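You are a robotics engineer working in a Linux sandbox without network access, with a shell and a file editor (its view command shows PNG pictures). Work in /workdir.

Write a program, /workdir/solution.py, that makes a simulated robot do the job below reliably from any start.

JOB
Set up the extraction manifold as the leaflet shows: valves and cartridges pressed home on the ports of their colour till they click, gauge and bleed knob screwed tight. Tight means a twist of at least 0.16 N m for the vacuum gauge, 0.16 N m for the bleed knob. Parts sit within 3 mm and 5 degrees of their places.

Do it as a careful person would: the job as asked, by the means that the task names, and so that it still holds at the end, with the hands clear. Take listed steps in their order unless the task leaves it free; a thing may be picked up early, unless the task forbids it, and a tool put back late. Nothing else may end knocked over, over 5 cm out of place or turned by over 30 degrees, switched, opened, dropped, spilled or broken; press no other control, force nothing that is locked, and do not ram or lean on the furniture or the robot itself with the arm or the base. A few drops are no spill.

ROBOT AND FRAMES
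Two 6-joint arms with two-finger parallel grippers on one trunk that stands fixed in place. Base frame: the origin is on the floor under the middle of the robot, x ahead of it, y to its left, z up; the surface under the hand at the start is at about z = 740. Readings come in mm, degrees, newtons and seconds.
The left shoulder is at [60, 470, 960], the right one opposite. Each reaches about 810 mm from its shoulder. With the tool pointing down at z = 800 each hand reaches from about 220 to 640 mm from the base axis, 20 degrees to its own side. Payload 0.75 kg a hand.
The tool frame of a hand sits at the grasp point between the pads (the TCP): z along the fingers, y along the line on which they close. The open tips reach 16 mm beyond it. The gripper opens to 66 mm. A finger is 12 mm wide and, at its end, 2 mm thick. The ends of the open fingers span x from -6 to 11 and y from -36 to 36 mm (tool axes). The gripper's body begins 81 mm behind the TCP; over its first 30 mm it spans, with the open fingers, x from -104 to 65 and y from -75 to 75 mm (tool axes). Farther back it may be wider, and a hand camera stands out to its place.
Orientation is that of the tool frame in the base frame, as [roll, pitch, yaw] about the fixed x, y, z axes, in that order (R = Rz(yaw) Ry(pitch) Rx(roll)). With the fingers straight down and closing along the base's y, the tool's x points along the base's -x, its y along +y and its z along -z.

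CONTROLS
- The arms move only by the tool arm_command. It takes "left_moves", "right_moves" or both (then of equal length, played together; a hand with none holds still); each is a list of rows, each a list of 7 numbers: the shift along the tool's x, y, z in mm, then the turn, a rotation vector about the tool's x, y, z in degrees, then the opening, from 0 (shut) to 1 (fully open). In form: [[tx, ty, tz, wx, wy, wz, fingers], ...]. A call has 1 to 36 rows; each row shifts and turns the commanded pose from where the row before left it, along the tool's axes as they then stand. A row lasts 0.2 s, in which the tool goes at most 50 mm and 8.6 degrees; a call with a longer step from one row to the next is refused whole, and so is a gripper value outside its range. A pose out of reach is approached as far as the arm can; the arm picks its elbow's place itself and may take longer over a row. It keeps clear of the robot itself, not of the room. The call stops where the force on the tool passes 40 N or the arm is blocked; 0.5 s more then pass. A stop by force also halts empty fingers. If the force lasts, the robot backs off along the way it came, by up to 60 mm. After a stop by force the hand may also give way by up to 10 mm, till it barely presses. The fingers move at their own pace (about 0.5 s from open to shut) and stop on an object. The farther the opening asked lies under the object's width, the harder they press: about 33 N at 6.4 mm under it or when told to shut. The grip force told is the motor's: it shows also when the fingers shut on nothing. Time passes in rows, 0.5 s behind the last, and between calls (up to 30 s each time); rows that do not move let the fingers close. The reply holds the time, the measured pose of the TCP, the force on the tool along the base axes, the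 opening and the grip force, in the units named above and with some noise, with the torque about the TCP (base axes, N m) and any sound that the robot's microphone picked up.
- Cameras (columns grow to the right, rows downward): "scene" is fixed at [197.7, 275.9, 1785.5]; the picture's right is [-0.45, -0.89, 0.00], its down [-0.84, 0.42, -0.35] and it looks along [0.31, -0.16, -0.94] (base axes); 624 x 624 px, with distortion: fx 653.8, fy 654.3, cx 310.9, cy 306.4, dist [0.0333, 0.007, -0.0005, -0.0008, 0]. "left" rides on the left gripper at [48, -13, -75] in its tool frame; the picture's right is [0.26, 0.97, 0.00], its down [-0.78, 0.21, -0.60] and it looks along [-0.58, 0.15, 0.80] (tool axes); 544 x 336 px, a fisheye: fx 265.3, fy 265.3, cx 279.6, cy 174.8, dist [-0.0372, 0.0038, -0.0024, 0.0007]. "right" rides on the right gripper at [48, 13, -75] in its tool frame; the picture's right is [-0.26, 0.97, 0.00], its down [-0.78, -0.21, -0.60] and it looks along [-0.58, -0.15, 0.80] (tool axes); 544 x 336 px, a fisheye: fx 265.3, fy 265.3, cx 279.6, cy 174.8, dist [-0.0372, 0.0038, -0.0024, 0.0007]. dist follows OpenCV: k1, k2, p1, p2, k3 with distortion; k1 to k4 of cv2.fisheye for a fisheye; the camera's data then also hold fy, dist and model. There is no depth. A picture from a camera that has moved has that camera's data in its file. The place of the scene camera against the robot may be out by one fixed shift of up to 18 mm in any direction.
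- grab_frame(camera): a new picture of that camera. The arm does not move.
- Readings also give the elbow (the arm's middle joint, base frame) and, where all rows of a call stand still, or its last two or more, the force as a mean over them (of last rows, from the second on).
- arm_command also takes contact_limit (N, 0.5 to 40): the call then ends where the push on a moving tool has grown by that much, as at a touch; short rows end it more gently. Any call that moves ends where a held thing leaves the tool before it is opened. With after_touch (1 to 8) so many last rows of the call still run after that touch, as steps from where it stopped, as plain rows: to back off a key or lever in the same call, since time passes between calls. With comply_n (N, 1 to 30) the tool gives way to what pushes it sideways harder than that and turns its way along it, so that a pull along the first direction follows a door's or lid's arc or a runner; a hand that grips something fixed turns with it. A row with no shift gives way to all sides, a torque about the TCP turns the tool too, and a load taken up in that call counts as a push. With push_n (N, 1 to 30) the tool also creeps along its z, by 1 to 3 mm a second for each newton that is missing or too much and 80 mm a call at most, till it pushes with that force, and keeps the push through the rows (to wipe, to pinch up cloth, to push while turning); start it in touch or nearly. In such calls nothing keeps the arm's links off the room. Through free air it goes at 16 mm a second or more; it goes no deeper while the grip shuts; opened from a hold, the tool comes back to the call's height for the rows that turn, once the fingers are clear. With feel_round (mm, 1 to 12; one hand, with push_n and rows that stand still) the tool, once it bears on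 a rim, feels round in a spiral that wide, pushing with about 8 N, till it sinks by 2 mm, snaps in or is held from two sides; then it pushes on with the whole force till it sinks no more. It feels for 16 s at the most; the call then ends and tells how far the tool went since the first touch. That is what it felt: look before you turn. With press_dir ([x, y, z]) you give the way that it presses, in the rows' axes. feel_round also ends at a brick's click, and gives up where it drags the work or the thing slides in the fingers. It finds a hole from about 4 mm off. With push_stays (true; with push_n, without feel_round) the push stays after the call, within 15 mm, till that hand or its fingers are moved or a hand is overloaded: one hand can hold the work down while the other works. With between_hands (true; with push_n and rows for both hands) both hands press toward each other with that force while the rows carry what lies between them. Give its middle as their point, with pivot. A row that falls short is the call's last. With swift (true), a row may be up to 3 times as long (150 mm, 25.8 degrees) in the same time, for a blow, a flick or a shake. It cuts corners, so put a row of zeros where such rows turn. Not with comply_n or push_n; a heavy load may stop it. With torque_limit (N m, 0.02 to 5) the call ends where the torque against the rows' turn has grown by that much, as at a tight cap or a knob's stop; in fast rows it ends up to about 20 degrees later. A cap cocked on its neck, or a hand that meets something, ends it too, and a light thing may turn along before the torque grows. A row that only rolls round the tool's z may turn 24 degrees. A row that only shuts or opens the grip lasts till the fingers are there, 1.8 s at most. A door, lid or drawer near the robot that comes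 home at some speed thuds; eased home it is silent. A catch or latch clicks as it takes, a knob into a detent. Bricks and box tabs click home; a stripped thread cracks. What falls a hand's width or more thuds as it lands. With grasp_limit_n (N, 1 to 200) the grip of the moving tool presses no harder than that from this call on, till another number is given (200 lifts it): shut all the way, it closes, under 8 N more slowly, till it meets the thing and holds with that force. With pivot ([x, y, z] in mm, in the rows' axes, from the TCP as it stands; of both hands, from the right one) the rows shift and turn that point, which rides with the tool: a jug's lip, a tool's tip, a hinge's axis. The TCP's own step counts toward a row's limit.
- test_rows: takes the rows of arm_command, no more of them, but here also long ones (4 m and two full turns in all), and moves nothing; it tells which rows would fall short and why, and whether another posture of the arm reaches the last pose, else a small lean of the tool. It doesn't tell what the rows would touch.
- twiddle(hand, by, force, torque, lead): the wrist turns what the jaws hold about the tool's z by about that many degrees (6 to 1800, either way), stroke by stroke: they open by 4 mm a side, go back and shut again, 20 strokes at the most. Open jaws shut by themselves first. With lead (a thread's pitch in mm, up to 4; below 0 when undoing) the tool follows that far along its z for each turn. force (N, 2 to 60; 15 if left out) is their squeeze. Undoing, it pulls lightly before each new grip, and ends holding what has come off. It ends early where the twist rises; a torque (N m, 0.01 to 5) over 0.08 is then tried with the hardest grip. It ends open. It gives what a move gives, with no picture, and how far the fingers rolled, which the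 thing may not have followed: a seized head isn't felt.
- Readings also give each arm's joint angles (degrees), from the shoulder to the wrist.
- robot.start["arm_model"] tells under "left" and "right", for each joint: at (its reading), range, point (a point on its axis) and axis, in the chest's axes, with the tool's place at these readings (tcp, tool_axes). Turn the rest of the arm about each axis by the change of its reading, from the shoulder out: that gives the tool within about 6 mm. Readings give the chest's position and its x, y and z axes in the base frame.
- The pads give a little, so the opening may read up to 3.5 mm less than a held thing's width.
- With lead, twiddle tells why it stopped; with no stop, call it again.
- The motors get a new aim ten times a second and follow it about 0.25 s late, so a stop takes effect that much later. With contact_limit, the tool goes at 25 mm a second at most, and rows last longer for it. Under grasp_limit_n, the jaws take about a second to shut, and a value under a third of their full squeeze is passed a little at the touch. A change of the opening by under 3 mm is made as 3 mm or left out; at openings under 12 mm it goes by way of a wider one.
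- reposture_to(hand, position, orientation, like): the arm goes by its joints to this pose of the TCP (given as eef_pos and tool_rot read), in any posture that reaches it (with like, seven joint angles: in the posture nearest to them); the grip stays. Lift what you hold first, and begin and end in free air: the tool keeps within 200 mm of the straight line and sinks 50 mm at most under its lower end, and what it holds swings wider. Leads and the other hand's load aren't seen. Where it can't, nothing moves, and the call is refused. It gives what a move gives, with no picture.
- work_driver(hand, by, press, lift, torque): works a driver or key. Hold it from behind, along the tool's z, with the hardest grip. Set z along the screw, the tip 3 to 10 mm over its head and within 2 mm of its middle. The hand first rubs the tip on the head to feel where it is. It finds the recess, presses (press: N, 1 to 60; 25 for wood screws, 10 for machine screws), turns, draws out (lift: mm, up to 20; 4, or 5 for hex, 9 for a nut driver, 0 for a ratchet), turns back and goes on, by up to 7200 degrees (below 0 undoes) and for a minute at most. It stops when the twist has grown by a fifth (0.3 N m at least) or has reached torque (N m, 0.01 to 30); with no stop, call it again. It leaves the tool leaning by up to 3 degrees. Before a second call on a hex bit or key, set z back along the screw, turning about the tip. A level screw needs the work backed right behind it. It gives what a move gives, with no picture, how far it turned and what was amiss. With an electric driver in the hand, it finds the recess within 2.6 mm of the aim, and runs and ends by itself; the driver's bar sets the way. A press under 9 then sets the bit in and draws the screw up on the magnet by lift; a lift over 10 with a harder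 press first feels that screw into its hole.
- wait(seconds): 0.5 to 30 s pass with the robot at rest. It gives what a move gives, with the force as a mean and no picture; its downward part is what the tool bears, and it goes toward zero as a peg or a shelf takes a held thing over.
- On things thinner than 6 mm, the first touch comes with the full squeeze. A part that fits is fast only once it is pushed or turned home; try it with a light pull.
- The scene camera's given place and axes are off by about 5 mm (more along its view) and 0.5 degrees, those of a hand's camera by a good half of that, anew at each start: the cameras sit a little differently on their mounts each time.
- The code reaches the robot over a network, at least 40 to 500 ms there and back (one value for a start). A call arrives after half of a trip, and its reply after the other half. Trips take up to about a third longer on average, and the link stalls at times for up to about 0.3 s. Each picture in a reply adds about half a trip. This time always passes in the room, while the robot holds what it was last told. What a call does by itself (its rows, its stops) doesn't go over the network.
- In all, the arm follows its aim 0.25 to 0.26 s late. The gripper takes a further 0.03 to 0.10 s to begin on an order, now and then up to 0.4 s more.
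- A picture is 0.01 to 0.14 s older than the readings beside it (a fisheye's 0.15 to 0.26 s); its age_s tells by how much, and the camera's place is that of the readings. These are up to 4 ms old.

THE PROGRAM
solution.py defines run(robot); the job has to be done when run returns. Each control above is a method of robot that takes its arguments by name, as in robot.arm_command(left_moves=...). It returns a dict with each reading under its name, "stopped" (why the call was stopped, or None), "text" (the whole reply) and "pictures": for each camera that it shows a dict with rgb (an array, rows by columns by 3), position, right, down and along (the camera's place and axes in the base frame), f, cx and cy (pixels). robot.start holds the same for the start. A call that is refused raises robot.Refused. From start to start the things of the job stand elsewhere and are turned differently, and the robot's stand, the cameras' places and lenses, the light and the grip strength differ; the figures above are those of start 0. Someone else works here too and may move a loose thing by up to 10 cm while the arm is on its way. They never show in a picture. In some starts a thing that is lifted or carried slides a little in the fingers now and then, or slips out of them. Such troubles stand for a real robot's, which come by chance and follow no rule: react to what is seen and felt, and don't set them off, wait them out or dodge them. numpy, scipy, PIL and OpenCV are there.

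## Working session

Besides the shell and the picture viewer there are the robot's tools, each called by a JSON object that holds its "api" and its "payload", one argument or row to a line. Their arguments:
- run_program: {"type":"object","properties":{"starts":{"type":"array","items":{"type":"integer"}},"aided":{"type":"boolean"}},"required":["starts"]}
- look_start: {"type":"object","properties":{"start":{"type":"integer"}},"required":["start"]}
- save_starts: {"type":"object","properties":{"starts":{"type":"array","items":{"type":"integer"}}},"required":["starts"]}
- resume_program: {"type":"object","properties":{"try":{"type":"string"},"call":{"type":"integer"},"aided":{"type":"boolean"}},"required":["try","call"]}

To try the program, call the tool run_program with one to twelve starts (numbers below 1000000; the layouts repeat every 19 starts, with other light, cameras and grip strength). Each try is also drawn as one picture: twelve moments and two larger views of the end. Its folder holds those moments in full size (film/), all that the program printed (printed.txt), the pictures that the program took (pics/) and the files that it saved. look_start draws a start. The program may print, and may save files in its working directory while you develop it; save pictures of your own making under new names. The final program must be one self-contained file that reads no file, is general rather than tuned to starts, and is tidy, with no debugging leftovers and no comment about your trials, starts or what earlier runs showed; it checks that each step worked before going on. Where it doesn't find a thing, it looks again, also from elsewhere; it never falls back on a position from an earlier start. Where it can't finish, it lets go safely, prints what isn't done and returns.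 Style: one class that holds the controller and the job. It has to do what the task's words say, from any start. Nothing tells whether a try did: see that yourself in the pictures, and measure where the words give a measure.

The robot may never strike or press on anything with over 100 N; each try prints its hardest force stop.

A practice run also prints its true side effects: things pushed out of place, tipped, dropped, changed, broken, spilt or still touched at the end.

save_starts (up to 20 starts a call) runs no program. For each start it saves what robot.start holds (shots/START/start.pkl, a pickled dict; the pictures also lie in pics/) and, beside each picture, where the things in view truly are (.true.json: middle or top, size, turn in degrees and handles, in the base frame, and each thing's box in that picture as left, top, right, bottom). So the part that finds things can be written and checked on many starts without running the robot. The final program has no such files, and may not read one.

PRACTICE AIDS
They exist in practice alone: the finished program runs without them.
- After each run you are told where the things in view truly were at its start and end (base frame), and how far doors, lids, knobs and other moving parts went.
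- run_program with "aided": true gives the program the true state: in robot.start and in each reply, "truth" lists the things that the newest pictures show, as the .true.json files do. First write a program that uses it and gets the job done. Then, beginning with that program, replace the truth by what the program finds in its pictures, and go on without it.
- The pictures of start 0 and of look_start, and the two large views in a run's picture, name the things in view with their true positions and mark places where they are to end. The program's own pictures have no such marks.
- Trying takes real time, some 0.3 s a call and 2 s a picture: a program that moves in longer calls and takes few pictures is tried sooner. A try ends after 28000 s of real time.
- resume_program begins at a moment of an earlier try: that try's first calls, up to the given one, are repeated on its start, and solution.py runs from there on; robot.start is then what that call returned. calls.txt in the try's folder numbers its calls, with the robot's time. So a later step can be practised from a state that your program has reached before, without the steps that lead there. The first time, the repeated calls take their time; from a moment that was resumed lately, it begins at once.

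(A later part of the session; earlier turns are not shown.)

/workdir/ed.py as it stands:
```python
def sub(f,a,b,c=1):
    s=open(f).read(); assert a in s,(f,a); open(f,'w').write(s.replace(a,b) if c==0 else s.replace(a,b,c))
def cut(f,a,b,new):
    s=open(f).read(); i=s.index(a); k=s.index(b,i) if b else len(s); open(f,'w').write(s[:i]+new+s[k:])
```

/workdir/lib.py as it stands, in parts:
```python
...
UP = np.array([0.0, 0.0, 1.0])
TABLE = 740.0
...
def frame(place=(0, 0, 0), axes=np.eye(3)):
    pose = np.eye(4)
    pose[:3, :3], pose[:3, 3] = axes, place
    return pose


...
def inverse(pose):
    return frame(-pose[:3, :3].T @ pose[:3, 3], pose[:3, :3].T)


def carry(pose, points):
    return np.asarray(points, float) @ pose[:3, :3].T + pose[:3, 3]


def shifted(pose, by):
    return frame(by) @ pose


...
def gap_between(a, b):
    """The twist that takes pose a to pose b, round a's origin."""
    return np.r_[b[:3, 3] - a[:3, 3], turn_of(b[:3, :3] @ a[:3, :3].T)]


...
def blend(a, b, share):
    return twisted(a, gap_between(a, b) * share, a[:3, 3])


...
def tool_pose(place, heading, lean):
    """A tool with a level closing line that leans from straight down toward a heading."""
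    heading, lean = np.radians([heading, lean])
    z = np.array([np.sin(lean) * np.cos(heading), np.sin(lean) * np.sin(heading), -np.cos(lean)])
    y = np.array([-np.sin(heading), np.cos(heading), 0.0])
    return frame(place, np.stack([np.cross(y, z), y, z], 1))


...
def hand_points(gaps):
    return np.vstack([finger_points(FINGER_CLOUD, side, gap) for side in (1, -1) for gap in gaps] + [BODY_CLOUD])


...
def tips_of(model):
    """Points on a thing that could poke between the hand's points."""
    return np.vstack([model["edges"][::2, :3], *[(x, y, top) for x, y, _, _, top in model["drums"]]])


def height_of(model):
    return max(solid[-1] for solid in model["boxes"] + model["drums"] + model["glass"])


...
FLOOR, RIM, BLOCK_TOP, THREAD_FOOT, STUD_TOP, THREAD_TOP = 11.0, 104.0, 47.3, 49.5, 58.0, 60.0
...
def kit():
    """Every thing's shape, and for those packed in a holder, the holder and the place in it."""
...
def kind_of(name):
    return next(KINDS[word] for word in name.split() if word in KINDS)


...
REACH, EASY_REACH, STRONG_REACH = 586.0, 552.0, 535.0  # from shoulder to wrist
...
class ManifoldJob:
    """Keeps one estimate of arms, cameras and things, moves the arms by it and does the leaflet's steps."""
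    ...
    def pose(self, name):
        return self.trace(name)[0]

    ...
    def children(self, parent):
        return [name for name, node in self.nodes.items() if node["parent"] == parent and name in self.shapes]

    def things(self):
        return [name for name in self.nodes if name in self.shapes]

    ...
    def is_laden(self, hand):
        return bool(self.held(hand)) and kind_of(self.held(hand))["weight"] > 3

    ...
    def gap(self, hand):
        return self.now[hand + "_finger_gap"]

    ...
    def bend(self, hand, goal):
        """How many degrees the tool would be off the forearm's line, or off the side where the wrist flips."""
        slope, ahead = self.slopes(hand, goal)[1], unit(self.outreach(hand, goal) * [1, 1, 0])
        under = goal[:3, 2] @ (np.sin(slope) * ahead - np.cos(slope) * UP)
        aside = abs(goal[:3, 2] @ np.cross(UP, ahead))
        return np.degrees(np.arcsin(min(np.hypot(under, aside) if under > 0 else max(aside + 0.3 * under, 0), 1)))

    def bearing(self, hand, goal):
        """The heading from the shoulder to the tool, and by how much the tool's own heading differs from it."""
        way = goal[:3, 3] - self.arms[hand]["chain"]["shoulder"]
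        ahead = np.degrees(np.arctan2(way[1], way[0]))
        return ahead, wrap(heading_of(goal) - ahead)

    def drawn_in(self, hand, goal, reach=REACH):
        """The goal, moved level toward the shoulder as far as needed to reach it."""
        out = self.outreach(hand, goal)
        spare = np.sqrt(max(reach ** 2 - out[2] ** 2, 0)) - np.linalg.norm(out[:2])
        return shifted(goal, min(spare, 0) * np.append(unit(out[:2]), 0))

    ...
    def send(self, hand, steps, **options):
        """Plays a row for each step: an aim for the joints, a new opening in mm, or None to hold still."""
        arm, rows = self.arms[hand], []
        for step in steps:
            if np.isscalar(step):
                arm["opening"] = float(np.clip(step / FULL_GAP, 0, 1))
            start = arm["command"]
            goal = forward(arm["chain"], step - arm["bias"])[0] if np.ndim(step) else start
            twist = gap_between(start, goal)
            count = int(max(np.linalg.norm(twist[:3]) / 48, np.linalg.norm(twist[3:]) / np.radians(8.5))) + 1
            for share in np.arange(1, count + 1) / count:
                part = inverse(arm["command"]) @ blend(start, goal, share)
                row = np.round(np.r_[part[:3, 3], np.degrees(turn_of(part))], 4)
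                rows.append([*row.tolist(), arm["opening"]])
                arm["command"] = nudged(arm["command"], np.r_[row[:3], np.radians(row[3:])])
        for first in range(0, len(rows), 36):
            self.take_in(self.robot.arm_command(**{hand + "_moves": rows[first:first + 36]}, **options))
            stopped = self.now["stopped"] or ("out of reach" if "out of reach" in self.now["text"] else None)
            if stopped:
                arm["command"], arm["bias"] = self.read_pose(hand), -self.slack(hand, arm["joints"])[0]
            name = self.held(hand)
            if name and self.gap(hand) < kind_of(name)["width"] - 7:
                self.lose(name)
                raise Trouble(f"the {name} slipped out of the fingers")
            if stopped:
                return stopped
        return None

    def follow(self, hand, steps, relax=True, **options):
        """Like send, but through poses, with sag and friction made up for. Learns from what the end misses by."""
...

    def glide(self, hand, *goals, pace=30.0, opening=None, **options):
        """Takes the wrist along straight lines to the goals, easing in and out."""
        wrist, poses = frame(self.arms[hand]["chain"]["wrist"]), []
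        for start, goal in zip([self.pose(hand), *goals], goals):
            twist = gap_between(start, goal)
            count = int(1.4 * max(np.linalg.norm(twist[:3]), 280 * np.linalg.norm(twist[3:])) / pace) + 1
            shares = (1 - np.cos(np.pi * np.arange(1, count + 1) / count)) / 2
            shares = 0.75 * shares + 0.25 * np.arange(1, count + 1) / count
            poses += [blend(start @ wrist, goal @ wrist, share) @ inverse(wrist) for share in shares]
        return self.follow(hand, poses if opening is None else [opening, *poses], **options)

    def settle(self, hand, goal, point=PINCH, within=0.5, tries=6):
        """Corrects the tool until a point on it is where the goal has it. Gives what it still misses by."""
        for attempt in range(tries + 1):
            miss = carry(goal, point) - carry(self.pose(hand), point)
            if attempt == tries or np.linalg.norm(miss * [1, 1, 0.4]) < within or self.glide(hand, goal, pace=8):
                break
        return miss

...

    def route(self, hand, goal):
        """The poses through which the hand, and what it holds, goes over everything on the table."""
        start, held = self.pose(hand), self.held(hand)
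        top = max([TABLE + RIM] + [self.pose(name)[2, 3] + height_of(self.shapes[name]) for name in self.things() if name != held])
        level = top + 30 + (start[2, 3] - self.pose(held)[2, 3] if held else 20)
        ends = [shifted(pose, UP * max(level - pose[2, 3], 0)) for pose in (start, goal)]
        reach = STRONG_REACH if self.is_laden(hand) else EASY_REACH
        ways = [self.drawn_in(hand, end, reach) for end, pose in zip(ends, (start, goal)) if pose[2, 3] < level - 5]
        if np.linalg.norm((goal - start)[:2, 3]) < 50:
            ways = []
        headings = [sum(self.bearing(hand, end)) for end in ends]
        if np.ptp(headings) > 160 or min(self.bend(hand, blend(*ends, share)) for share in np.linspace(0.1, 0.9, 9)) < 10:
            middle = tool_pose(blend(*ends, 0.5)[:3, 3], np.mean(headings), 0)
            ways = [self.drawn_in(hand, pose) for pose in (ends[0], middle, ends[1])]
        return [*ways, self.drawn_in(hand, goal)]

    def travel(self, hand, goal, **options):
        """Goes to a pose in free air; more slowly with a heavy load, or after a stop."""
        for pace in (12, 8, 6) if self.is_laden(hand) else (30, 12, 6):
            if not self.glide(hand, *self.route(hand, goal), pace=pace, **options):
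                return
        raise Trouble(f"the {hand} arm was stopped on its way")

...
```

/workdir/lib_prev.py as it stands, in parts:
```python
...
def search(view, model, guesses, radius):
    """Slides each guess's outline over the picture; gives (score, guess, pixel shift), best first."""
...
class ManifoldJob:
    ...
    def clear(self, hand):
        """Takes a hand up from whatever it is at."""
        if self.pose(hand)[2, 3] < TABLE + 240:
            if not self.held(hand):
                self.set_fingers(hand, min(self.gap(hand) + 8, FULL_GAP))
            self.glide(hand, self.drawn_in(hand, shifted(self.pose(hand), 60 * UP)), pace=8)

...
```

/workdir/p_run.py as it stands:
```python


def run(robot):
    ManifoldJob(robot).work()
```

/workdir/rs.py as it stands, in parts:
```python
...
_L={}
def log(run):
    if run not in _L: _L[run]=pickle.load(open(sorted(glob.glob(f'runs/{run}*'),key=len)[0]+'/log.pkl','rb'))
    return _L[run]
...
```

```bash
cd /workdir && cat x24.py xall.py d_dev.py build.py t91.py t105.py t106.py ed.py; cat p_geom.py
```

```text
def job(j):
    j.survey(); j.mark('surveyed')
    rng=np.random.default_rng(int(abs(j.pose('gauge')[0,3]*1000))); home={n:j.pose(n)[:3,3] for n in('knob','gauge')}
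    j.rehearse=lambda *a:None
    def truth(name): return [(t['centre'],t['tilt']) for t in j.robot.truth if t['name']==TN[name]]
    for name in ('knob','gauge'):
        take=[j.fetch,'right',name,'tank',np.append(STUDS[name][:2],THREAD_TOP),4.5]
        ok=j.attempt(*take)
        for k in range(ROUNDS):
            if not ok: break
            try:
                at=home[name]+np.r_[rng.uniform(-20,20,2),rng.uniform(90,140)]
                j.travel('right',pinch_pose(at,j.bearing('right',frame(at))[0]+rng.uniform(-30,30),rng.uniform(0,50)))
                j.send('right',[j.gap('right')+rng.uniform(2,6),j.aim('right')+np.radians([rng.uniform(-2,2),-3,0,0,3,0]),0]); j.set_fingers('right',0); j.set_fingers('right',0)
            except Trouble as t: print('DROP',name,t)
            n0=j.robot.n; j.mark('dropped'); first=[]; seek=j.seek
            def spy(n):
                seek(n); first.append((round(np.degrees(np.arccos(j.pose(n)[2,2]))),truth(n)))
            j.seek=spy
            def again(*a):
                if name in j.lost: j.recover(False)
                take[0](*take[1:])
            ok=j.attempt(again); del j.seek
            print('RESULT',name,ok,'calls',j.robot.n-n0,'held',truth(name),'finds',first)
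        del j.rehearse; j.attempt(j.leave); j.rehearse=lambda *a:None
    del j.rehearse
ROUNDS=3
def run(robot): guarded(robot,job,STATE)
def job(j):
    if not STATE: j.survey(); j.k=0; j.mark('surveyed')
    for text,*action in j.steps()[j.k:globals().get('LAST',99)]:
        if not j.attempt(*action): print('Trouble: GAVE UP'); break
        j.k+=1; j.mark(text)
    j.leave(); print('UNSURE',j.unsure)
    j.snap('scene')
def run(robot): guarded(robot,job,STATE)

import pickle, base64, time, zlib
np.set_printoptions(precision=1,suppress=True,linewidth=200)
def overlay(view,items,scale=2):
    im=cv2.resize((255*(view['rgb']/255.)**.8).astype(np.uint8),None,fx=scale,fy=scale,interpolation=cv2.INTER_CUBIC)
    for model,pose in items:
        t,px,n=draw_outline(view,model,pose)
        if not len(t): continue
        miss,found=find_edges(view,px,n,t[:,15:],1.5)
        for p,m,f in zip(px,miss,found):
            cv2.circle(im,tuple(np.rint(((p+.5)*scale-.5)*16).astype(int)),16,(0,255,0) if f and abs(m)<1 else (255,0,255),-1,cv2.LINE_AA,4)
    return im
class Spy:
    def __init__(s,robot): s.r=robot; s.n=0; s.start=robot.start; s.Refused=robot.Refused; s.truth=robot.start.get('truth'); s.calls=[]
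    def __getattr__(s,k):
        def f(**kw):
            r=getattr(s.r,k)(**kw); s.n+=1
            if r.get('truth'): s.truth=r['truth']
            s.calls.append((s.n,k,kw,{a:b for a,b in r.items() if a!='pictures'}))
            if k!='grab_frame':
                ex=[l for l in r['text'].split('\n') if l and not l.startswith(('left_','right_','time','chest','left joints','right joints','stops so far','stopped in'))]
                if ex or r['stopped']: print(f'   [{s.n}] t={r["time"]} stopped={r["stopped"]}',ex)
            return r
        return f
TN={'vial':'amber vial','rack':'vial rack','lid':'manifold lid','valve':'flow valve','cartridge':'extraction cartridge','gauge':'vacuum gauge','knob':'bleed knob','tank':'glass vacuum tank'}
class Dev(ManifoldJob):
    def __init__(s,robot,state=None):
        robot=Spy(robot); s.shots=[]
        if state:
            s.__dict__.update(pickle.loads(zlib.decompress(base64.b64decode(state)))); s.robot=robot; robot.n=s.n0; [s.__dict__.setdefault(k,v) for k,v in dict(known=set(OWNERS),holds={},lost=set(),unsure=[],barred={},clicks=0).items()]; s.shapes,s.packed=kit(); s.first_scene=np.float32(getattr(s,'first_scene',0))
            for a in s.arms.values(): a.setdefault('bias',np.zeros(6)); a.setdefault('sums',0.1*np.eye(3,4)); p=a['chain']['points']; a['chain']['links']=(np.linalg.norm(p[2]-p[1]),np.linalg.norm(p[4]-p[2]))
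            if 'left_eef_pos' in robot.start: s.take_in(robot.start)
        else: ManifoldJob.__init__(s,robot)
    def state(s):
        d={k:v for k,v in s.__dict__.items() if k not in('robot','shots','shapes','packed','view','first_scene') and not callable(v)}; d['now']={k:v for k,v in s.now.items() if k!='pictures'}; d['n0']=s.robot.n; return d
    def mark(s,tag):
        open(f'state_{s.robot.n}.txt','w').write(base64.b64encode(zlib.compress(pickle.dumps({**s.state(),'first_scene':np.float16(s.first_scene)}))).decode()); print(f'== MARK {tag} call {s.robot.n} t={s.now["time"]}')
    def snap(s,camera):
        v=ManifoldJob.snap(s,camera); s.shots.append(dict(n=s.robot.n,view={k:(cv2.imencode('.jpg',x,[cv2.IMWRITE_JPEG_QUALITY,98,cv2.IMWRITE_JPEG_SAMPLING_FACTOR,cv2.IMWRITE_JPEG_SAMPLING_FACTOR_444])[1] if k=='rgb' else np.packbits(x) if k in('free','lens') else x) for k,x in v.items() if k!='image'},state=zlib.compress(pickle.dumps(s.state())),truth=s.robot.truth,items=[])); return v
    def true(s,name):
        k=[v for a,v in TN.items() if a in name]; T=[t for t in s.robot.truth or [] if k and t['name']==k[0]]
        if not T: return ''
        c=carry(s.pose(name),UP*height_of(s.shapes[name])/2); t=min(T,key=lambda t:np.linalg.norm(c-t['centre']))
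        return f"true {t['centre']} yaw {t['yaw']} tilt {t['tilt']} z {t['foot_top_z']} est-true {c-t['centre']}"
    def measure(s,view,name,least=0.6,model=None,leeway=None):
        global locate
        got=[]; keep=locate
        def spy(*a):
            got.append(keep(*a)); return got[-1]
        model=model or s.outline(view,name); locate=spy; cam=view['camera']; a=inverse(s.pose(cam))@s.pose(name); c0=s.pose(cam)
        ok=ManifoldJob.measure(s,view,name,least,model,leeway); locate=keep; f=got[-1]
        b=inverse(s.pose(cam))@s.pose(name); d=gap_between(c0@a,c0@b)
        print(f"  [{s.robot.n}] {cam[:5]} {name}: {'ok' if ok else 'FAIL'}",*[f and f"{f['share']:.2f}/{f['count']}/s{f['surprise']:.0f}" for f in got],d[:3],np.degrees(d[3:]), s.true(name) if name in s.shapes and (s.nodes[name]['parent'] in HANDS or not ok) else '')
        s.shots[-1]['items'].append((name,model,b if ok or not f else inverse(c0)@f['pose'],ok,np.packbits(view['free'])))
        return ok
    def plan(s,*a):
        h=ManifoldJob.plan(s,*a); print('plan',a[1],{k:round(float(v),1) for k,v in h.items() if k in('at','to','ease','score')}); return h
    def pick(s,hand,name,hold):
        print('pick',name,hold['from'],hold['lean'],s.pose(name)[:3,2]*100); ManifoldJob.pick(s,hand,name,hold)
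    def tell(s,tag,hand,goal=None):
        p=s.pose(hand); n=s.held(hand)
        print(f"[{s.robot.n}] {tag}: t={s.now['time']} pinch",carry(p,PINCH),'miss',None if goal is None else carry(goal,PINCH)-carry(p,PINCH),'F',s.now.get(hand+'_mean force',s.now[hand+'_contact_force']),'T',s.now[hand+'_wrist_torque'],'gap',s.gap(hand),s.now[hand+'_grasp_force'])
    def done(s):
        pickle.dump(dict(shots=s.shots,calls=s.robot.calls),open('log.pkl','wb'))
def guarded(robot,f,state=None):
    j=Dev(robot,state)
    try: f(j)
    except Exception:
        import traceback; print(traceback.format_exc()[-600:])
    j.mark('end'); j.done(); print('\n'*3000)
import sys,re
parts=['p_geom','p_cam','p_fit','p_hand','p_things','p_core','p_move','p_job']
src=''.join(open(p+'.py').read() for p in parts)
open('lib.py','w').write(src)
def piece(p):
    if p=='final': return open('p_run.py').read()
    if p.endswith('.txt'): return f'\nSTATE="{open(p).read()}"\n'
    return open(p).read()
if 'final' in sys.argv: src=re.sub(r'(?m)^.*# DEV\n','',src)
if len(sys.argv)>1: open('solution.py','w').write(src+('' if 'final' in sys.argv else '\nSTATE=None\n'+open('d_dev.py').read())+''.join(piece(p) for p in sys.argv[1:]))
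# lid + rack plans on all layouts, in the state in which they are picked (from surveyed states of runs)
from rs import *
import re,base64,os
from multiprocessing import Pool
def state(L):
    for d in sorted(glob.glob('runs/0[34]*_start*'),reverse=True):
        if int(d.split('start')[1])%19!=L or not os.path.exists(d+'/printed.txt'): continue
        m=re.search(r'MARK surveyed call (\d+)',open(d+'/printed.txt').read())
        if m and os.path.exists(f'{d}/state_{m[1]}.txt'):
            j=ManifoldJob.__new__(ManifoldJob); j.__dict__.update(pickle.loads(zlib.decompress(base64.b64decode(open(f'{d}/state_{m[1]}.txt').read())))); j.shapes,j.packed=kit(); j.barred={}
            return j,d
    return None,None
def f(s):
    j,d=state(s); out=[str(d)]
    if not j: return s,out
    for name,base,mouth,depth in (('rack','tank',(0,0,RIM),RIM-FLOOR),):
        try: h=j.plan('left',name,j.pose(base)@frame(mouth),depth); out.append(f"{name} at {h['at']} lean {h['lean']} ease {h['ease']:.1f} sc {h['score']:.1f}")
        except Trouble as t: out.append(str(t))
    j.add('rack','tank',frame(FLOOR*UP),doubt(1,1))
    for k,x in enumerate(sorted(PORTS.values(),reverse=True)):
        n=f'vial {k+1}'; seat=np.array([x,0,HOLE_FLOOR]); depth=RACK_TOP-1.5-HOLE_FLOOR
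        try: h=j.plan('left',n,j.pose('rack')@frame(seat+depth*UP),depth); out.append(f"v{k+1} {h['ease']:.0f}/{h['score']:.0f}")
        except Trouble as t: out.append(str(t))
        j.add(n,'rack',frame(seat),doubt(1,1))
    try: h=j.plan('left','lid',j.pose('tank')@frame(RIM*UP),LID_LIP); out.append(f"lid {np.linalg.norm((j.pose('lid')[:3,3]-j.arms['left']['chain']['shoulder'])):.0f} at {h['at']} lean {h['lean']} ease {h['ease']:.1f} sc {h['score']:.1f}")
    except Trouble as t: out.append(str(t))
    return s,out
if __name__=='__main__':
    with Pool(2) as p:
        for s,o in p.imap(f,range(19)): print(s,' | '.join(o),flush=True)
# first moments at which bystanders move
from rs import *
import rs
for d in sys.argv[1:]:
  for d in sorted(glob.glob(f'runs/{d}*')):
    run=d.split('/')[1]; C=log(run)['calls']; rs._L.clear(); base=None; out=[]; prev=None
    for n,k,kw,r in C:
        T=[t for t in r.get('truth') or [] if t['name'] in('extraction cartridge','flow valve') and t['centre'][1]<-60]
        if base is None:
            if len(T)==8: base=[np.array(t['centre']) for t in T]
            continue
        far=[t for t in T if min(np.linalg.norm(b-t['centre']) for b in base)>4]
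        if far and k=='arm_command':
            h='right' if 'right_moves' in kw else 'left'; out.append(f"\n   {n} {h} {r[h+'_eef_pos']} {r[h+'_tool_rot']} {len(far)} moved {far[0]['name'][:4]} {far[0]['centre']}"); base+=[np.array(t['centre']) for t in far]
    print(run,*out[:4])
from rs import *
import rs
from t92 import st
# the hand's lowest point through call 123 of 251, and the room of the approach in 253
j,v,x=at('048_start253',max(s['n'] for s in log('048_start253')['shots'] if s['n']<160)); k=kind_of('gauge'); P=j.places_without('gauge')
g=j.pose('gauge')@holding(k,90,-12)
print([(h,round(j.room(backed_off(g,h),(gap,),P),1)) for h,gap in((0,53),(25,53),(45,53),(55,66),(70,66),(85,66),(110,66))])
C=log('048_start251')['calls']
for n,kk,kw,r in C:
    if 120<=n<=124 and kk=='arm_command': print(n,len(kw['right_moves']),r['right_eef_pos'],r['right_tool_rot'])
j,v,x=at('048_start251',max(s['n'] for s in log('048_start251')['shots'] if s['n']<122)); cmd=j.arms['right']['command']
for n,kk,kw,r in C:
    if x['n']<n<=123 and kk=='arm_command':
        for i,row in enumerate(kw['right_moves']):
            cmd=nudged(cmd,np.r_[row[:3],np.radians(row[3:6])])
            if i%4==0: print(n,i,cmd[:3,3].round(),round(j.room(cmd,(44,),j.places_without('gauge'))),carry(cmd@j.nodes['gauge']['local'],tips_of(j.shapes['gauge']))[:,2].min().round())
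def sub(f,a,b,c=1):
    s=open(f).read(); assert a in s,(f,a); open(f,'w').write(s.replace(a,b) if c==0 else s.replace(a,b,c))
def cut(f,a,b,new):
    s=open(f).read(); i=s.index(a); k=s.index(b,i) if b else len(s); open(f,'w').write(s[:i]+new+s[k:])
import functools
import itertools

import cv2
import numpy as np
from scipy.spatial.transform import Rotation

UP = np.array([0.0, 0.0, 1.0])
TABLE = 740.0


# ---------------------------------------------------------------- poses (4 x 4, mm)

def unit(v):
    v = np.asarray(v, float)
    return v / np.maximum(np.linalg.norm(v, axis=-1, keepdims=True), 1e-12)


def frame(place=(0, 0, 0), axes=np.eye(3)):
    pose = np.eye(4)
    pose[:3, :3], pose[:3, 3] = axes, place
    return pose


def turn(vector):
    return cv2.Rodrigues(np.asarray(vector, float))[0]


def turn_of(axes):
    return Rotation.from_matrix(axes[:3, :3]).as_rotvec()


def upright(place, yaw=0.0):
    return frame(place, turn(UP * np.radians(yaw)))


def yaw_of(pose):
    return float(np.degrees(np.arctan2(pose[1, 0], pose[0, 0])))


def wrap(angle, period=360.0):
    return (angle + period / 2) % period - period / 2


def inverse(pose):
    return frame(-pose[:3, :3].T @ pose[:3, 3], pose[:3, :3].T)


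def carry(pose, points):
    return np.asarray(points, float) @ pose[:3, :3].T + pose[:3, 3]


def shifted(pose, by):
    return frame(by) @ pose


def twisted(pose, twist, about):
    """The pose shifted by twist[:3] and turned by twist[3:] round a point."""
    axes = turn(twist[3:])
    return frame(about + twist[:3] - axes @ about, axes) @ pose


def gap_between(a, b):
    """The twist that takes pose a to pose b, round a's origin."""
    return np.r_[b[:3, 3] - a[:3, 3], turn_of(b[:3, :3] @ a[:3, :3].T)]


def nudged(pose, twist):
    """The pose moved by a twist given in its own axes."""
    return pose @ frame(twist[:3], turn(twist[3:]))


def lever(a, b):
    """Takes a twist round pose a's origin to the same twist round pose b's origin."""
    matrix = np.eye(6)
    matrix[:3, 3:] = np.cross(np.eye(3), b[:3, 3] - a[:3, 3]).T
    return matrix


def spin(pose):
    """Takes a twist in the pose's own axes to the outer axes."""
    return np.kron(np.eye(2), pose[:3, :3])


def blend(a, b, share):
    return twisted(a, gap_between(a, b) * share, a[:3, 3])


def spun(yaw):
    return upright((0, 0, 0), yaw)


def tool_pose(place, heading, lean):
    """A tool with a level closing line that leans from straight down toward a heading."""
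    heading, lean = np.radians([heading, lean])
    z = np.array([np.sin(lean) * np.cos(heading), np.sin(lean) * np.sin(heading), -np.cos(lean)])
    y = np.array([-np.sin(heading), np.cos(heading), 0.0])
    return frame(place, np.stack([np.cross(y, z), y, z], 1))


def heading_of(tool):
    return float(np.degrees(np.arctan2(-tool[0, 1], tool[1, 1])))


def square_up(axes):
    u, _, v = np.linalg.svd(np.asarray(axes, float))
    return u @ v


def doubt(shift, turn_degrees):
    """Covariance of a twist with independent shifts (mm) and turns."""
    return np.diag(np.r_[np.broadcast_to(shift, 3), np.radians(np.broadcast_to(turn_degrees, 3))] ** 2 + 1e-12)


# ---------------------------------------------------------------- an arm's joints (radians)

def make_chain(model, chest):
    real = [0, 1, 3, 4, 5, 6]
    points = carry(chest, np.array(model["point"])[real])
    tool = chest @ frame(model["tcp"], square_up(np.array(model["tool_axes"]).T))
    return {"real": real, "at": np.radians(model["at"])[real], "range": np.radians(model["range"])[real],
            "points": points, "axes": unit(np.array(model["axis"])[real]) @ chest[:3, :3].T, "tool": tool,
            "shoulder": points[1], "wrist": carry(inverse(tool), points[4]),
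            "links": (np.linalg.norm(points[2] - points[1]), np.linalg.norm(points[4] - points[2]))}


def forward(chain, joints):
    """The tool's pose and its twist for a turn of each joint."""
    pose, axes, points = np.eye(4), [], []
    for axis, point, angle in zip(chain["axes"], chain["points"], joints - chain["at"]):
        axes.append(pose[:3, :3] @ axis)
        points.append(carry(pose, point))
        swing = turn(axis * angle)
        pose = pose @ frame(point - swing @ point, swing)
    pose = pose @ chain["tool"]
    return pose, np.vstack([np.cross(axes, pose[:3, 3] - np.array(points)).T, np.transpose(axes)])


def backward(chain, goal, joints):
    """The joints for a pose, nearest to the given ones."""
    scale = np.array([1, 1, 1, 150, 150, 150.0])
    for _ in range(40):
        pose, rates = forward(chain, joints)
        miss, rates = gap_between(pose, goal) * scale, rates * scale[:, None]
        if np.abs(miss).max() < 2e-3:
            break
        step = np.linalg.solve(rates.T @ rates + 4 * np.eye(6), rates.T @ miss)
        joints = joints + step / max(1.0, np.abs(step).max() / 0.3)
    return joints
```

```bash
cd /workdir && cat rs.py t92.py t102.py sm.py; grep -l "slipped out" runs/*/printed.txt | tr '\n' ' '
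```

```text
# reload the job's state at a shot
import pickle,zlib,glob,sys,time
import numpy as np
from lib import *
np.set_printoptions(precision=2,suppress=True,linewidth=200)
_L={}
def log(run):
    if run not in _L: _L[run]=pickle.load(open(sorted(glob.glob(f'runs/{run}*'),key=len)[0]+'/log.pkl','rb'))
    return _L[run]
def unpack(view):
    v=dict(view); v.pop('maps',None)
    if v['rgb'].ndim<3:
        v['rgb']=cv2.imdecode(v['rgb'],1)
        for k in ('free','lens'):
            if k in v: v[k]=np.unpackbits(v[k])[:v['rgb'].size//3].reshape(v['rgb'].shape[:2])>0
    return v
def at(run,n):
    x=[s for s in log(run)['shots'] if s['n']==n][0]
    j=ManifoldJob.__new__(ManifoldJob); j.__dict__.update(pickle.loads(zlib.decompress(x['state']))); j.shapes,j.packed=kit(); j.__dict__.setdefault('known',set())
    v=unpack(x['view']); v['image']=make_view(dict(rgb=v['rgb'],right=[1,0,0],down=[0,1,0],along=[0,0,1],position=[0,0,0],f=1,cx=0,cy=0))['image']
    return j,v,x
from rs import *
import base64
def st(run,n):
    j=ManifoldJob.__new__(ManifoldJob); j.__dict__.update(pickle.loads(zlib.decompress(base64.b64decode(open(f'runs/{run}/state_{n}.txt').read())))); j.shapes,j.packed=kit(); return j
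if __name__=='__main__':
    j=st('044_start190',207); print(j.pose('knob'))
    j=st('044_start192',357); print(j.pose('lid'),j.arms['left']['chain']['shoulder'],j.nodes['left base']['local'], j.pose('tank'))
    P=j.places_without('lid'); k=kind_of('lid')
    for at in (31,36):
      for lean in range(40,75,4):
        for side in (90,-90):
            g=j.pose('lid')@pinch_pose(UP*at,side,lean)
            if abs(j.bearing('left',g)[1])<90: print(at,lean,side,'stretch',j.stretch('left',g).round(),'bend',[j.bend('left',backed_off(g,h)).round() for h in (0,60,120)],'slope',np.degrees(j.slopes('left',g)),'room',round(j.room(g,(13.5,25.5),P),1),'rate',round(j.rate_hold('left',g,20,(13.5,25.5),P),1))
    j=st('044_start208',289); print(j.pose('gauge'),j.pose('tray'))
    P=j.places_without('gauge')
    for at in (23,28,33):
      for lean in range(16,62,8):
        r=[(round(j.rate_hold('right',j.pose('gauge')@pinch_pose(UP*at,h-yaw_of(j.pose('gauge')),lean),20,(44,53),P),1),h) for h in range(-120,121,5)]; print(at,lean,sorted(r)[-3:])
# rests after drops
from rs import *
import rs
for d in sys.argv[1:]:
  for d in sorted(glob.glob(f'runs/{d}*')):
    run=d.split('/')[1]; C=log(run)['calls']; rs._L.clear(); last={}; out=[]
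    for n,k,kw,r in C:
        for t in r.get('truth') or []:
            if t['name'] in('vacuum gauge','bleed knob') and t['centre'][2]<770 and k=='grab_frame' and r.get('right_finger_gap',66)>60:
                s=(*np.int32(t['centre'][:2]).tolist(),t['tilt']); p=last.get(t['name'])
                if p is None or np.hypot(s[0]-p[0],s[1]-p[1])>8 or abs(s[2]-p[2])>10: out.append(f"{n}:{t['name'].split()[1][0]}{s}".replace(' ','')); last[t['name']]=s
    print(run,*out)
# python3 sm.py 035 [starts] : summary
import sys,glob,re
for d in sorted(glob.glob(f'runs/{sys.argv[1]}_start*'),key=lambda d:int(d.split('start')[1])):
    if sys.argv[2:] and d.split('start')[1] not in sys.argv[2:]: continue
    T=open(d+'/printed.txt').read().split('\n'); out=[]; n=0; marks=[]
    for l in T:
        m=re.match(r'\s*\[(\d+)\]',l)
        if m: n=int(m[1])
        if l.startswith('== MARK'): marks.append(l.split('call ')[1].split()[0])
        if l.startswith('Trouble') or 'Error' in l or 'left the tool' in l or 'thud' in l or 'crack' in l: out.append(f'{n}:{l.strip()[:90] if not l.strip().startswith("[") else re.sub(r"^.*stopped=","",l)[:90]}')
    out=[o for i,o in enumerate(out) if not('left the tool' in o and any('left the tool' in p for p in out[max(0,i-2):i]))][:14]
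    print(d.split('/')[1],'marks',' '.join(marks)); [print('    ',o) for o in out]
runs/040_start15/printed.txt runs/042_start105/printed.txt runs/043_start110/printed.txt runs/043_start111/printed.txt runs/043_start112/printed.txt runs/043_start113/printed.txt runs/043_start114/printed.txt runs/043_start115/printed.txt runs/043_start116/printed.txt runs/043_start117/printed.txt runs/044_start194/printed.txt runs/044_start199/printed.txt runs/047_start229/printed.txt runs/047_start233/printed.txt runs/047_start249/printed.txt runs/048_start251/printed.txt runs/048_start253/printed.txt 
```

```bash
cd /workdir && cat > t107.py <<'E'
# where and when real slip-outs happened
from rs import *
import rs,re
for run in '040_start15 042_start105 044_start194 044_start199 047_start229 047_start233 047_start249'.split():
    T=open(f'runs/{run}/printed.txt').read().split('\n'); n=0
    for l in T:
        m=re.match(r'\s*\[(\d+)\]',l)
        if m: n=int(m[1])
        if 'slipped out' in l: break
    name=re.search(r'the (.*) slipped',l)[1]; C=log(run)['calls']; rs._L.clear()
    tn={'gauge':'vacuum gauge','knob':'bleed knob','lid':'manifold lid'}.get(name,name); h='left' if name=='lid' else 'right'
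    print(run,name,n)
    for c,k,kw,r in C:
        if n-9<=c<=n+8 and (k=='arm_command' or c>n):
            t=[(t['centre'],t['tilt']) for t in r.get('truth') or [] if t['name']==tn]
            if k=='arm_command' and c<=n+1: print('   ',c,r['time'],len(kw.get(h+'_moves',[])),r[h+'_eef_pos'],r[h+'_finger_gap'],r['stopped'],t)
    print('    rest',[(t['centre'],t['tilt']) for c,k,kw,r in C if n+3<c<n+25 for t in r.get('truth') or [] if t['name']==tn][-1:])
E
python3 t107.py; python3 t102.py 043 048
```

```text
040_start15 {name} 29
    21 72.6 8 [582.0, -175.3, 773.7] 53.1 None []
    23 74.8 4 [584.7, -172.8, 776.7] 53.1 None []
    24 76.3 4 [583.1, -174.1, 775.8] 53.1 None []
    25 77.9 1 [583.4, -174.1, 775.9] 42.3 None []
    27 81.0 8 [583.1, -173.9, 793.1] 42.3 None []
    29 84.0 24 [573.9, -177.7, 885.8] 0.0 stopped in row 6 (right hand): the held thing left the tool; the commanded pose is now the measured one []
    rest []
042_start105 gauge 351
    342 960.6 4 [623.8, -286.4, 779.5] 52.6 None [([627.0, -295.0, 757.0], 0)]
    343 962.2 3 [622.8, -286.6, 779.1] 52.6 None [([627.0, -295.0, 757.0], 0)]
    344 963.8 3 [623.8, -288.8, 779.3] 52.6 None [([627.0, -295.0, 757.0], 0)]
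    345 965.5 3 [623.1, -286.4, 779.5] 52.6 None [([627.0, -295.0, 757.0], 0)]
    346 967.0 3 [623.3, -286.8, 779.6] 52.6 None [([627.0, -295.0, 757.0], 0)]
    347 969.0 1 [623.6, -287.5, 779.6] 42.1 None [([627.0, -296.0, 757.0], 0)]
    349 972.5 8 [623.0, -288.1, 795.6] 42.1 None [([627.0, -297.0, 772.0], 1)]
    351 976.3 21 [623.7, -288.2, 904.7] 0.0 stopped in row 7 (right hand): the held thing left the tool; the commanded pose is now the measured one [([693.0, -280.0, 756.0], 180)]
    352 978.0 1 [623.9, -288.3, 904.7] 8.2 None [([693.0, -280.0, 756.0], 180)]
    rest [([693.0, -280.0, 756.0], 180)]
044_start194 gauge 291
    283 691.5 8 [663.9, -218.6, 800.3] 53.0 None [([664.0, -215.0, 757.0], 0)]
    285 694.2 9 [662.3, -219.4, 772.7] 53.0 None [([664.0, -215.0, 757.0], 0)]
    287 696.0 1 [662.4, -219.5, 772.8] 42.7 None [([664.0, -215.0, 757.0], 0)]
    289 698.5 8 [660.1, -220.2, 784.0] 42.7 None [([661.0, -216.0, 768.0], 1)]
    291 701.3 18 [652.7, -223.2, 901.3] 0.0 stopped in row 7 (right hand): the held thing left the tool; the commanded pose is now the measured one [([657.0, -219.0, 757.0], 0)]
    292 702.3 1 [652.6, -223.0, 901.3] 8.0 None [([657.0, -219.0, 757.0], 0)]
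    rest [([655.0, -220.0, 768.0], 1)]
044_start199 lid 388
    380 888.5 4 [732.8, 362.9, 777.2] 25.8 None [([738.0, 356.0, 760.0], 0)]
    381 889.9 4 [730.4, 364.8, 774.8] 25.8 None [([738.0, 356.0, 760.0], 0)]
    382 891.3 4 [732.8, 364.0, 779.1] 25.8 None [([738.0, 356.0, 760.0], 0)]
    383 892.3 1 [733.0, 364.4, 779.3] 13.6 None [([738.0, 356.0, 760.0], 0)]
    385 895.0 8 [729.9, 363.6, 781.4] 13.6 None [([735.0, 356.0, 762.0], 1)]
    387 897.6 36 [720.2, 365.6, 781.0] 13.8 stopped in row 8 (left hand): the force on the tool passed its limit at 40 N (the readings are from after the stop); the commanded pose is now the measured one [([725.0, 358.0, 762.0], 3)]
    388 902.9 36 [712.0, 366.5, 888.5] 0.0 stopped in row 21 (left hand): the held thing left the tool; the commanded pose is now the measured one [([712.0, 364.0, 760.0], 0)]
    389 903.9 1 [712.0, 366.6, 888.6] 8.0 None [([712.0, 364.0, 760.0], 0)]
    rest [([712.0, 364.0, 760.0], 0)]
047_start229 gauge 311
    302 752.1 8 [642.5, -145.2, 794.1] 53.0 None [([642.0, -139.0, 757.0], 0)]
    304 755.1 9 [644.2, -144.8, 771.5] 53.0 None [([642.0, -139.0, 757.0], 0)]
    306 757.0 4 [642.7, -145.7, 769.2] 53.0 None [([642.0, -139.0, 757.0], 0)]
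    307 758.6 1 [643.5, -146.7, 769.3] 42.7 None [([643.0, -140.0, 757.0], 0)]
    309 761.3 8 [642.6, -147.1, 784.4] 42.7 None [([642.0, -140.0, 772.0], 0)]
    311 764.2 15 [633.3, -151.2, 885.2] 0.0 stopped in row 6 (right hand): the held thing left the tool; the commanded pose is now the measured one [([596.0, -119.0, 766.0], 132)]
    312 765.3 1 [633.2, -151.0, 885.2] 7.9 None [([596.0, -119.0, 766.0], 132)]
    rest [([596.0, -119.0, 766.0], 132)]
047_start233 knob 227
    219 436.3 8 [586.2, -305.1, 767.0] 36.0 None [([583.0, -301.0, 750.0], 0)]
    221 438.4 4 [585.5, -305.9, 765.4] 36.0 None [([583.0, -301.0, 750.0], 0)]
    222 439.7 3 [585.1, -305.5, 765.5] 36.0 None [([583.0, -301.0, 750.0], 0)]
    223 440.8 1 [584.9, -306.2, 765.4] 24.8 None [([583.0, -302.0, 750.0], 0)]
    225 443.6 8 [583.2, -306.7, 780.0] 24.8 None [([581.0, -303.0, 764.0], 1)]
    227 446.5 22 [581.7, -305.5, 879.6] 0.0 stopped in row 6 (right hand): the held thing left the tool; the commanded pose is now the measured one [([589.0, -334.0, 753.0], 90)]
    228 447.6 1 [580.7, -305.8, 879.2] 8.0 None [([589.0, -334.0, 753.0], 90)]
    rest [([622.0, -321.0, 749.0], 180)]
047_start249 gauge 299
    290 751.0 4 [574.9, -221.0, 773.1] 53.0 None [([575.0, -218.0, 757.0], 0)]
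    291 752.8 4 [574.7, -220.8, 773.2] 53.0 None [([575.0, -218.0, 757.0], 0)]
    292 754.5 4 [574.2, -219.1, 774.7] 53.0 None [([575.0, -218.0, 757.0], 0)]
    293 756.0 3 [574.9, -221.4, 774.3] 53.0 None [([575.0, -218.0, 757.0], 0)]
    294 757.3 3 [575.0, -220.0, 774.9] 53.0 None [([575.0, -218.0, 757.0], 0)]
    295 759.0 1 [575.2, -219.9, 775.1] 42.6 None [([575.0, -217.0, 757.0], 0)]
    297 762.2 8 [575.6, -220.6, 793.4] 42.6 None [([575.0, -218.0, 775.0], 0)]
    299 765.8 17 [573.6, -218.7, 907.1] 0.0 stopped in row 8 (right hand): the held thing left the tool; the commanded pose is now the measured one [([529.0, -186.0, 756.0], 180)]
    300 767.0 1 [573.6, -218.8, 907.1] 8.0 None [([529.0, -186.0, 756.0], 180)]
    rest [([635.0, -224.0, 762.0], 90)]
043_start110 4:g(581,-171,0) 4:k(506,-266,0) 115:k(500,-273,0) 127:k(572,-222,0)
043_start111 4:g(592,-219,0) 4:k(678,-296,0) 176:g(574,-220,50) 200:g(545,-295,0)
043_start112 4:g(574,-220,0) 4:k(719,-284,0) 137:k(656,-307,180)
043_start113 4:g(554,-267,0) 4:k(627,-283,0) 109:k(636,-283,0) 119:k(567,-328,0)
043_start114 4:g(613,-227,0) 4:k(661,-311,0) 113:k(613,-332,180) 175:g(571,-438,180) 236:g(567,-449,179) 243:g(388,-109,180) 267:g(381,-102,180)
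043_start115 4:g(642,-139,0) 4:k(658,-334,0) 135:k(598,-308,180) 193:g(602,-147,90)
043_start116 4:g(575,-218,0) 4:k(655,-328,0) 117:k(634,-323,90) 153:g(514,-253,180)
043_start117 4:g(604,-184,0) 4:k(586,-291,0) 117:k(601,-288,0) 172:g(587,-181,50) 197:g(625,-182,0)
048_start251 4:g(664,-216,0) 4:k(626,-304,0) 42:k(656,-272,0) 100:g(572,-246,180) 130:g(380,-114,90) 160:g(383,-102,0)
048_start253 4:g(629,-179,0) 4:k(642,-269,0) 30:k(618,-278,1) 36:k(661,-161,90) 141:k(672,-166,90) 149:g(605,-182,51) 149:k(711,-180,90) 206:g(386,-141,0)
```

```bash
cd /workdir && cp lib.py lib_048.py && cat > e1.py <<'E'
from ed import *
# A: the route clears everything with the lowest point of hand and load
cut('p_move.py','    def glide(self','    def settle(','''    def between(self, hand, start, goal, shares):
        """Poses on the way on which the wrist goes straight."""
        wrist = frame(self.arms[hand]["chain"]["wrist"])
        return [blend(start @ wrist, goal @ wrist, share) @ inverse(wrist) for share in shares]

    def glide(self, hand, *goals, pace=30.0, opening=None, **options):
        """Takes the wrist along straight lines to the goals, easing in and out."""
        poses = []
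        for start, goal in zip([self.pose(hand), *goals], goals):
            twist = gap_between(start, goal)
            count = int(1.4 * max(np.linalg.norm(twist[:3]), 280 * np.linalg.norm(twist[3:])) / pace) + 1
            times = np.arange(1, count + 1) / count
            poses += self.between(hand, start, goal, 0.75 * (1 - np.cos(np.pi * times)) / 2 + 0.25 * times)
        return self.follow(hand, poses if opening is None else [opening, *poses], **options)

''')
cut('p_move.py','    def route(self','    def travel(','''    def lowest(self, hand, ways):
        """The height of the lowest point of the hand, and of what it holds, on its way through these poses."""
        load = [carry(self.nodes[name]["local"], tips_of(self.shapes[name])) for name in self.children(hand)]
        points = np.vstack([hand_points((self.gap(hand),)), *load])
        poses = [pose for leg in zip(ways, ways[1:]) for pose in self.between(hand, *leg, np.linspace(0, 1, 9))]
        return min(carry(pose, points)[:, 2].min() for pose in poses)

    def route(self, hand, goal):
        """The poses through which the hand, and what it holds, goes over everything on the table."""
        start, held = self.pose(hand), self.held(hand)
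        top = max([TABLE + RIM] + [self.pose(name)[2, 3] + height_of(self.shapes[name]) for name in self.things() if name != held])
        level = top + 30 + (start[2, 3] - self.pose(held)[2, 3] if held else 20)
        ways = [shifted(pose, UP * max(level - pose[2, 3], 0)) for pose in (start, goal)]
        headings = [sum(self.bearing(hand, way)) for way in ways]
        if np.ptp(headings) > 160 or min(self.bend(hand, blend(*ways, share)) for share in np.linspace(0.1, 0.9, 9)) < 10:
            ways.insert(1, tool_pose(blend(*ways, 0.5)[:3, 3], np.mean(headings), 0))
        elif np.linalg.norm((goal - start)[:2, 3]) < 50 and start[:3, 2] @ goal[:3, 2] > 0.85:
            return [self.drawn_in(hand, goal)]
        dip = max(top + 20 - self.lowest(hand, ways), 0)
        ways = [shifted(way, dip * UP) for way in ways]
        ways = [way for way in ways if min(np.linalg.norm((way - end)[:3, 3]) for end in (start, goal)) > 5]
        reach = STRONG_REACH if self.is_laden(hand) else EASY_REACH
        return [*(self.drawn_in(hand, way, reach) for way in ways), self.drawn_in(hand, goal)]

''')
sub('p_move.py','self.gap(hand) < kind_of(name)["width"] - 7','self.gap(hand) < self.holds[hand]["width"] - 7')
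E
python3 e1.py && python3 build.py && cat > t108.py <<'E'
# compare old and new routes on the travels of recorded runs (goal = the pose at the next shot)
from rs import *
import rs,lib_048
for run in sys.argv[1:]:
    S=log(run)['shots']; prev=None; diffs=[]; tot=0
    for s in S:
        if not s['view']['fisheye']: continue
        j=ManifoldJob.__new__(ManifoldJob); j.__dict__.update(pickle.loads(zlib.decompress(s['state']))); 
        if prev is None: K=kit()
        j.shapes,j.packed=K; h=s['view']['camera'].split()[0]
        if prev and prev[1]==h and np.linalg.norm((prev[0].pose(h)-j.pose(h))[:2,3])>50:
            p=prev[0]; g=j.pose(h); new=p.route(h,g); old=lib_048.ManifoldJob.route(p,h,g); tot+=1
            d=max(np.linalg.norm((a-b)[:3,3]) for a,b in zip(old,new)) if len(old)==len(new) else -1
            if abs(d)>0.9: diffs.append((s['n'],p.held(h),[int(w[2,3]) for w in old],[int(w[2,3]) for w in new],round(d)))
        prev=j,h
    print(run,tot); [print('   ',d) for d in diffs]; rs._L.clear()
E
python3 t108.py 047_start226 047_start230 048_start251
```

```text
Traceback (most recent call last):
  File "/workdir/t108.py", line 5, in <module>
    S=log(run)['shots']; prev=None; diffs=[]; tot=0
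      ~~~^^^^^
  File "/workdir/rs.py", line 8, in log
    if run not in _L: _L[run]=pickle.load(open(sorted(glob.glob(f'runs/{run}*'),key=len)[0]+'/log.pkl','rb'))
                                               ~~~~~~~~~~~~~~~~~~~~~~~~~~~~~~~~~~~~~~~~~^^^
IndexError: list index out of range
```

```bash
cd /workdir && ls -d runs/047* ; df -h . | tail -1; python3 t108.py $(ls -d runs/047* | head -3 | cut -d/ -f2) 048_start251
```

```text
runs/047_start228
runs/047_start229
runs/047_start231
runs/047_start232
runs/047_start233
runs/047_start234
runs/047_start236
runs/047_start239
runs/047_start242
runs/047_start243
runs/047_start246
runs/047_start249
/dev/vda        252G   15G   68G  18% /
047_start228 40
047_start229 26
047_start231 38
048_start251 29
    (130, 'gauge', [859, 983], [883, 1007, 983], -1)
    (160, 'gauge', [883, 965], [895, 976, 965], -1)
```

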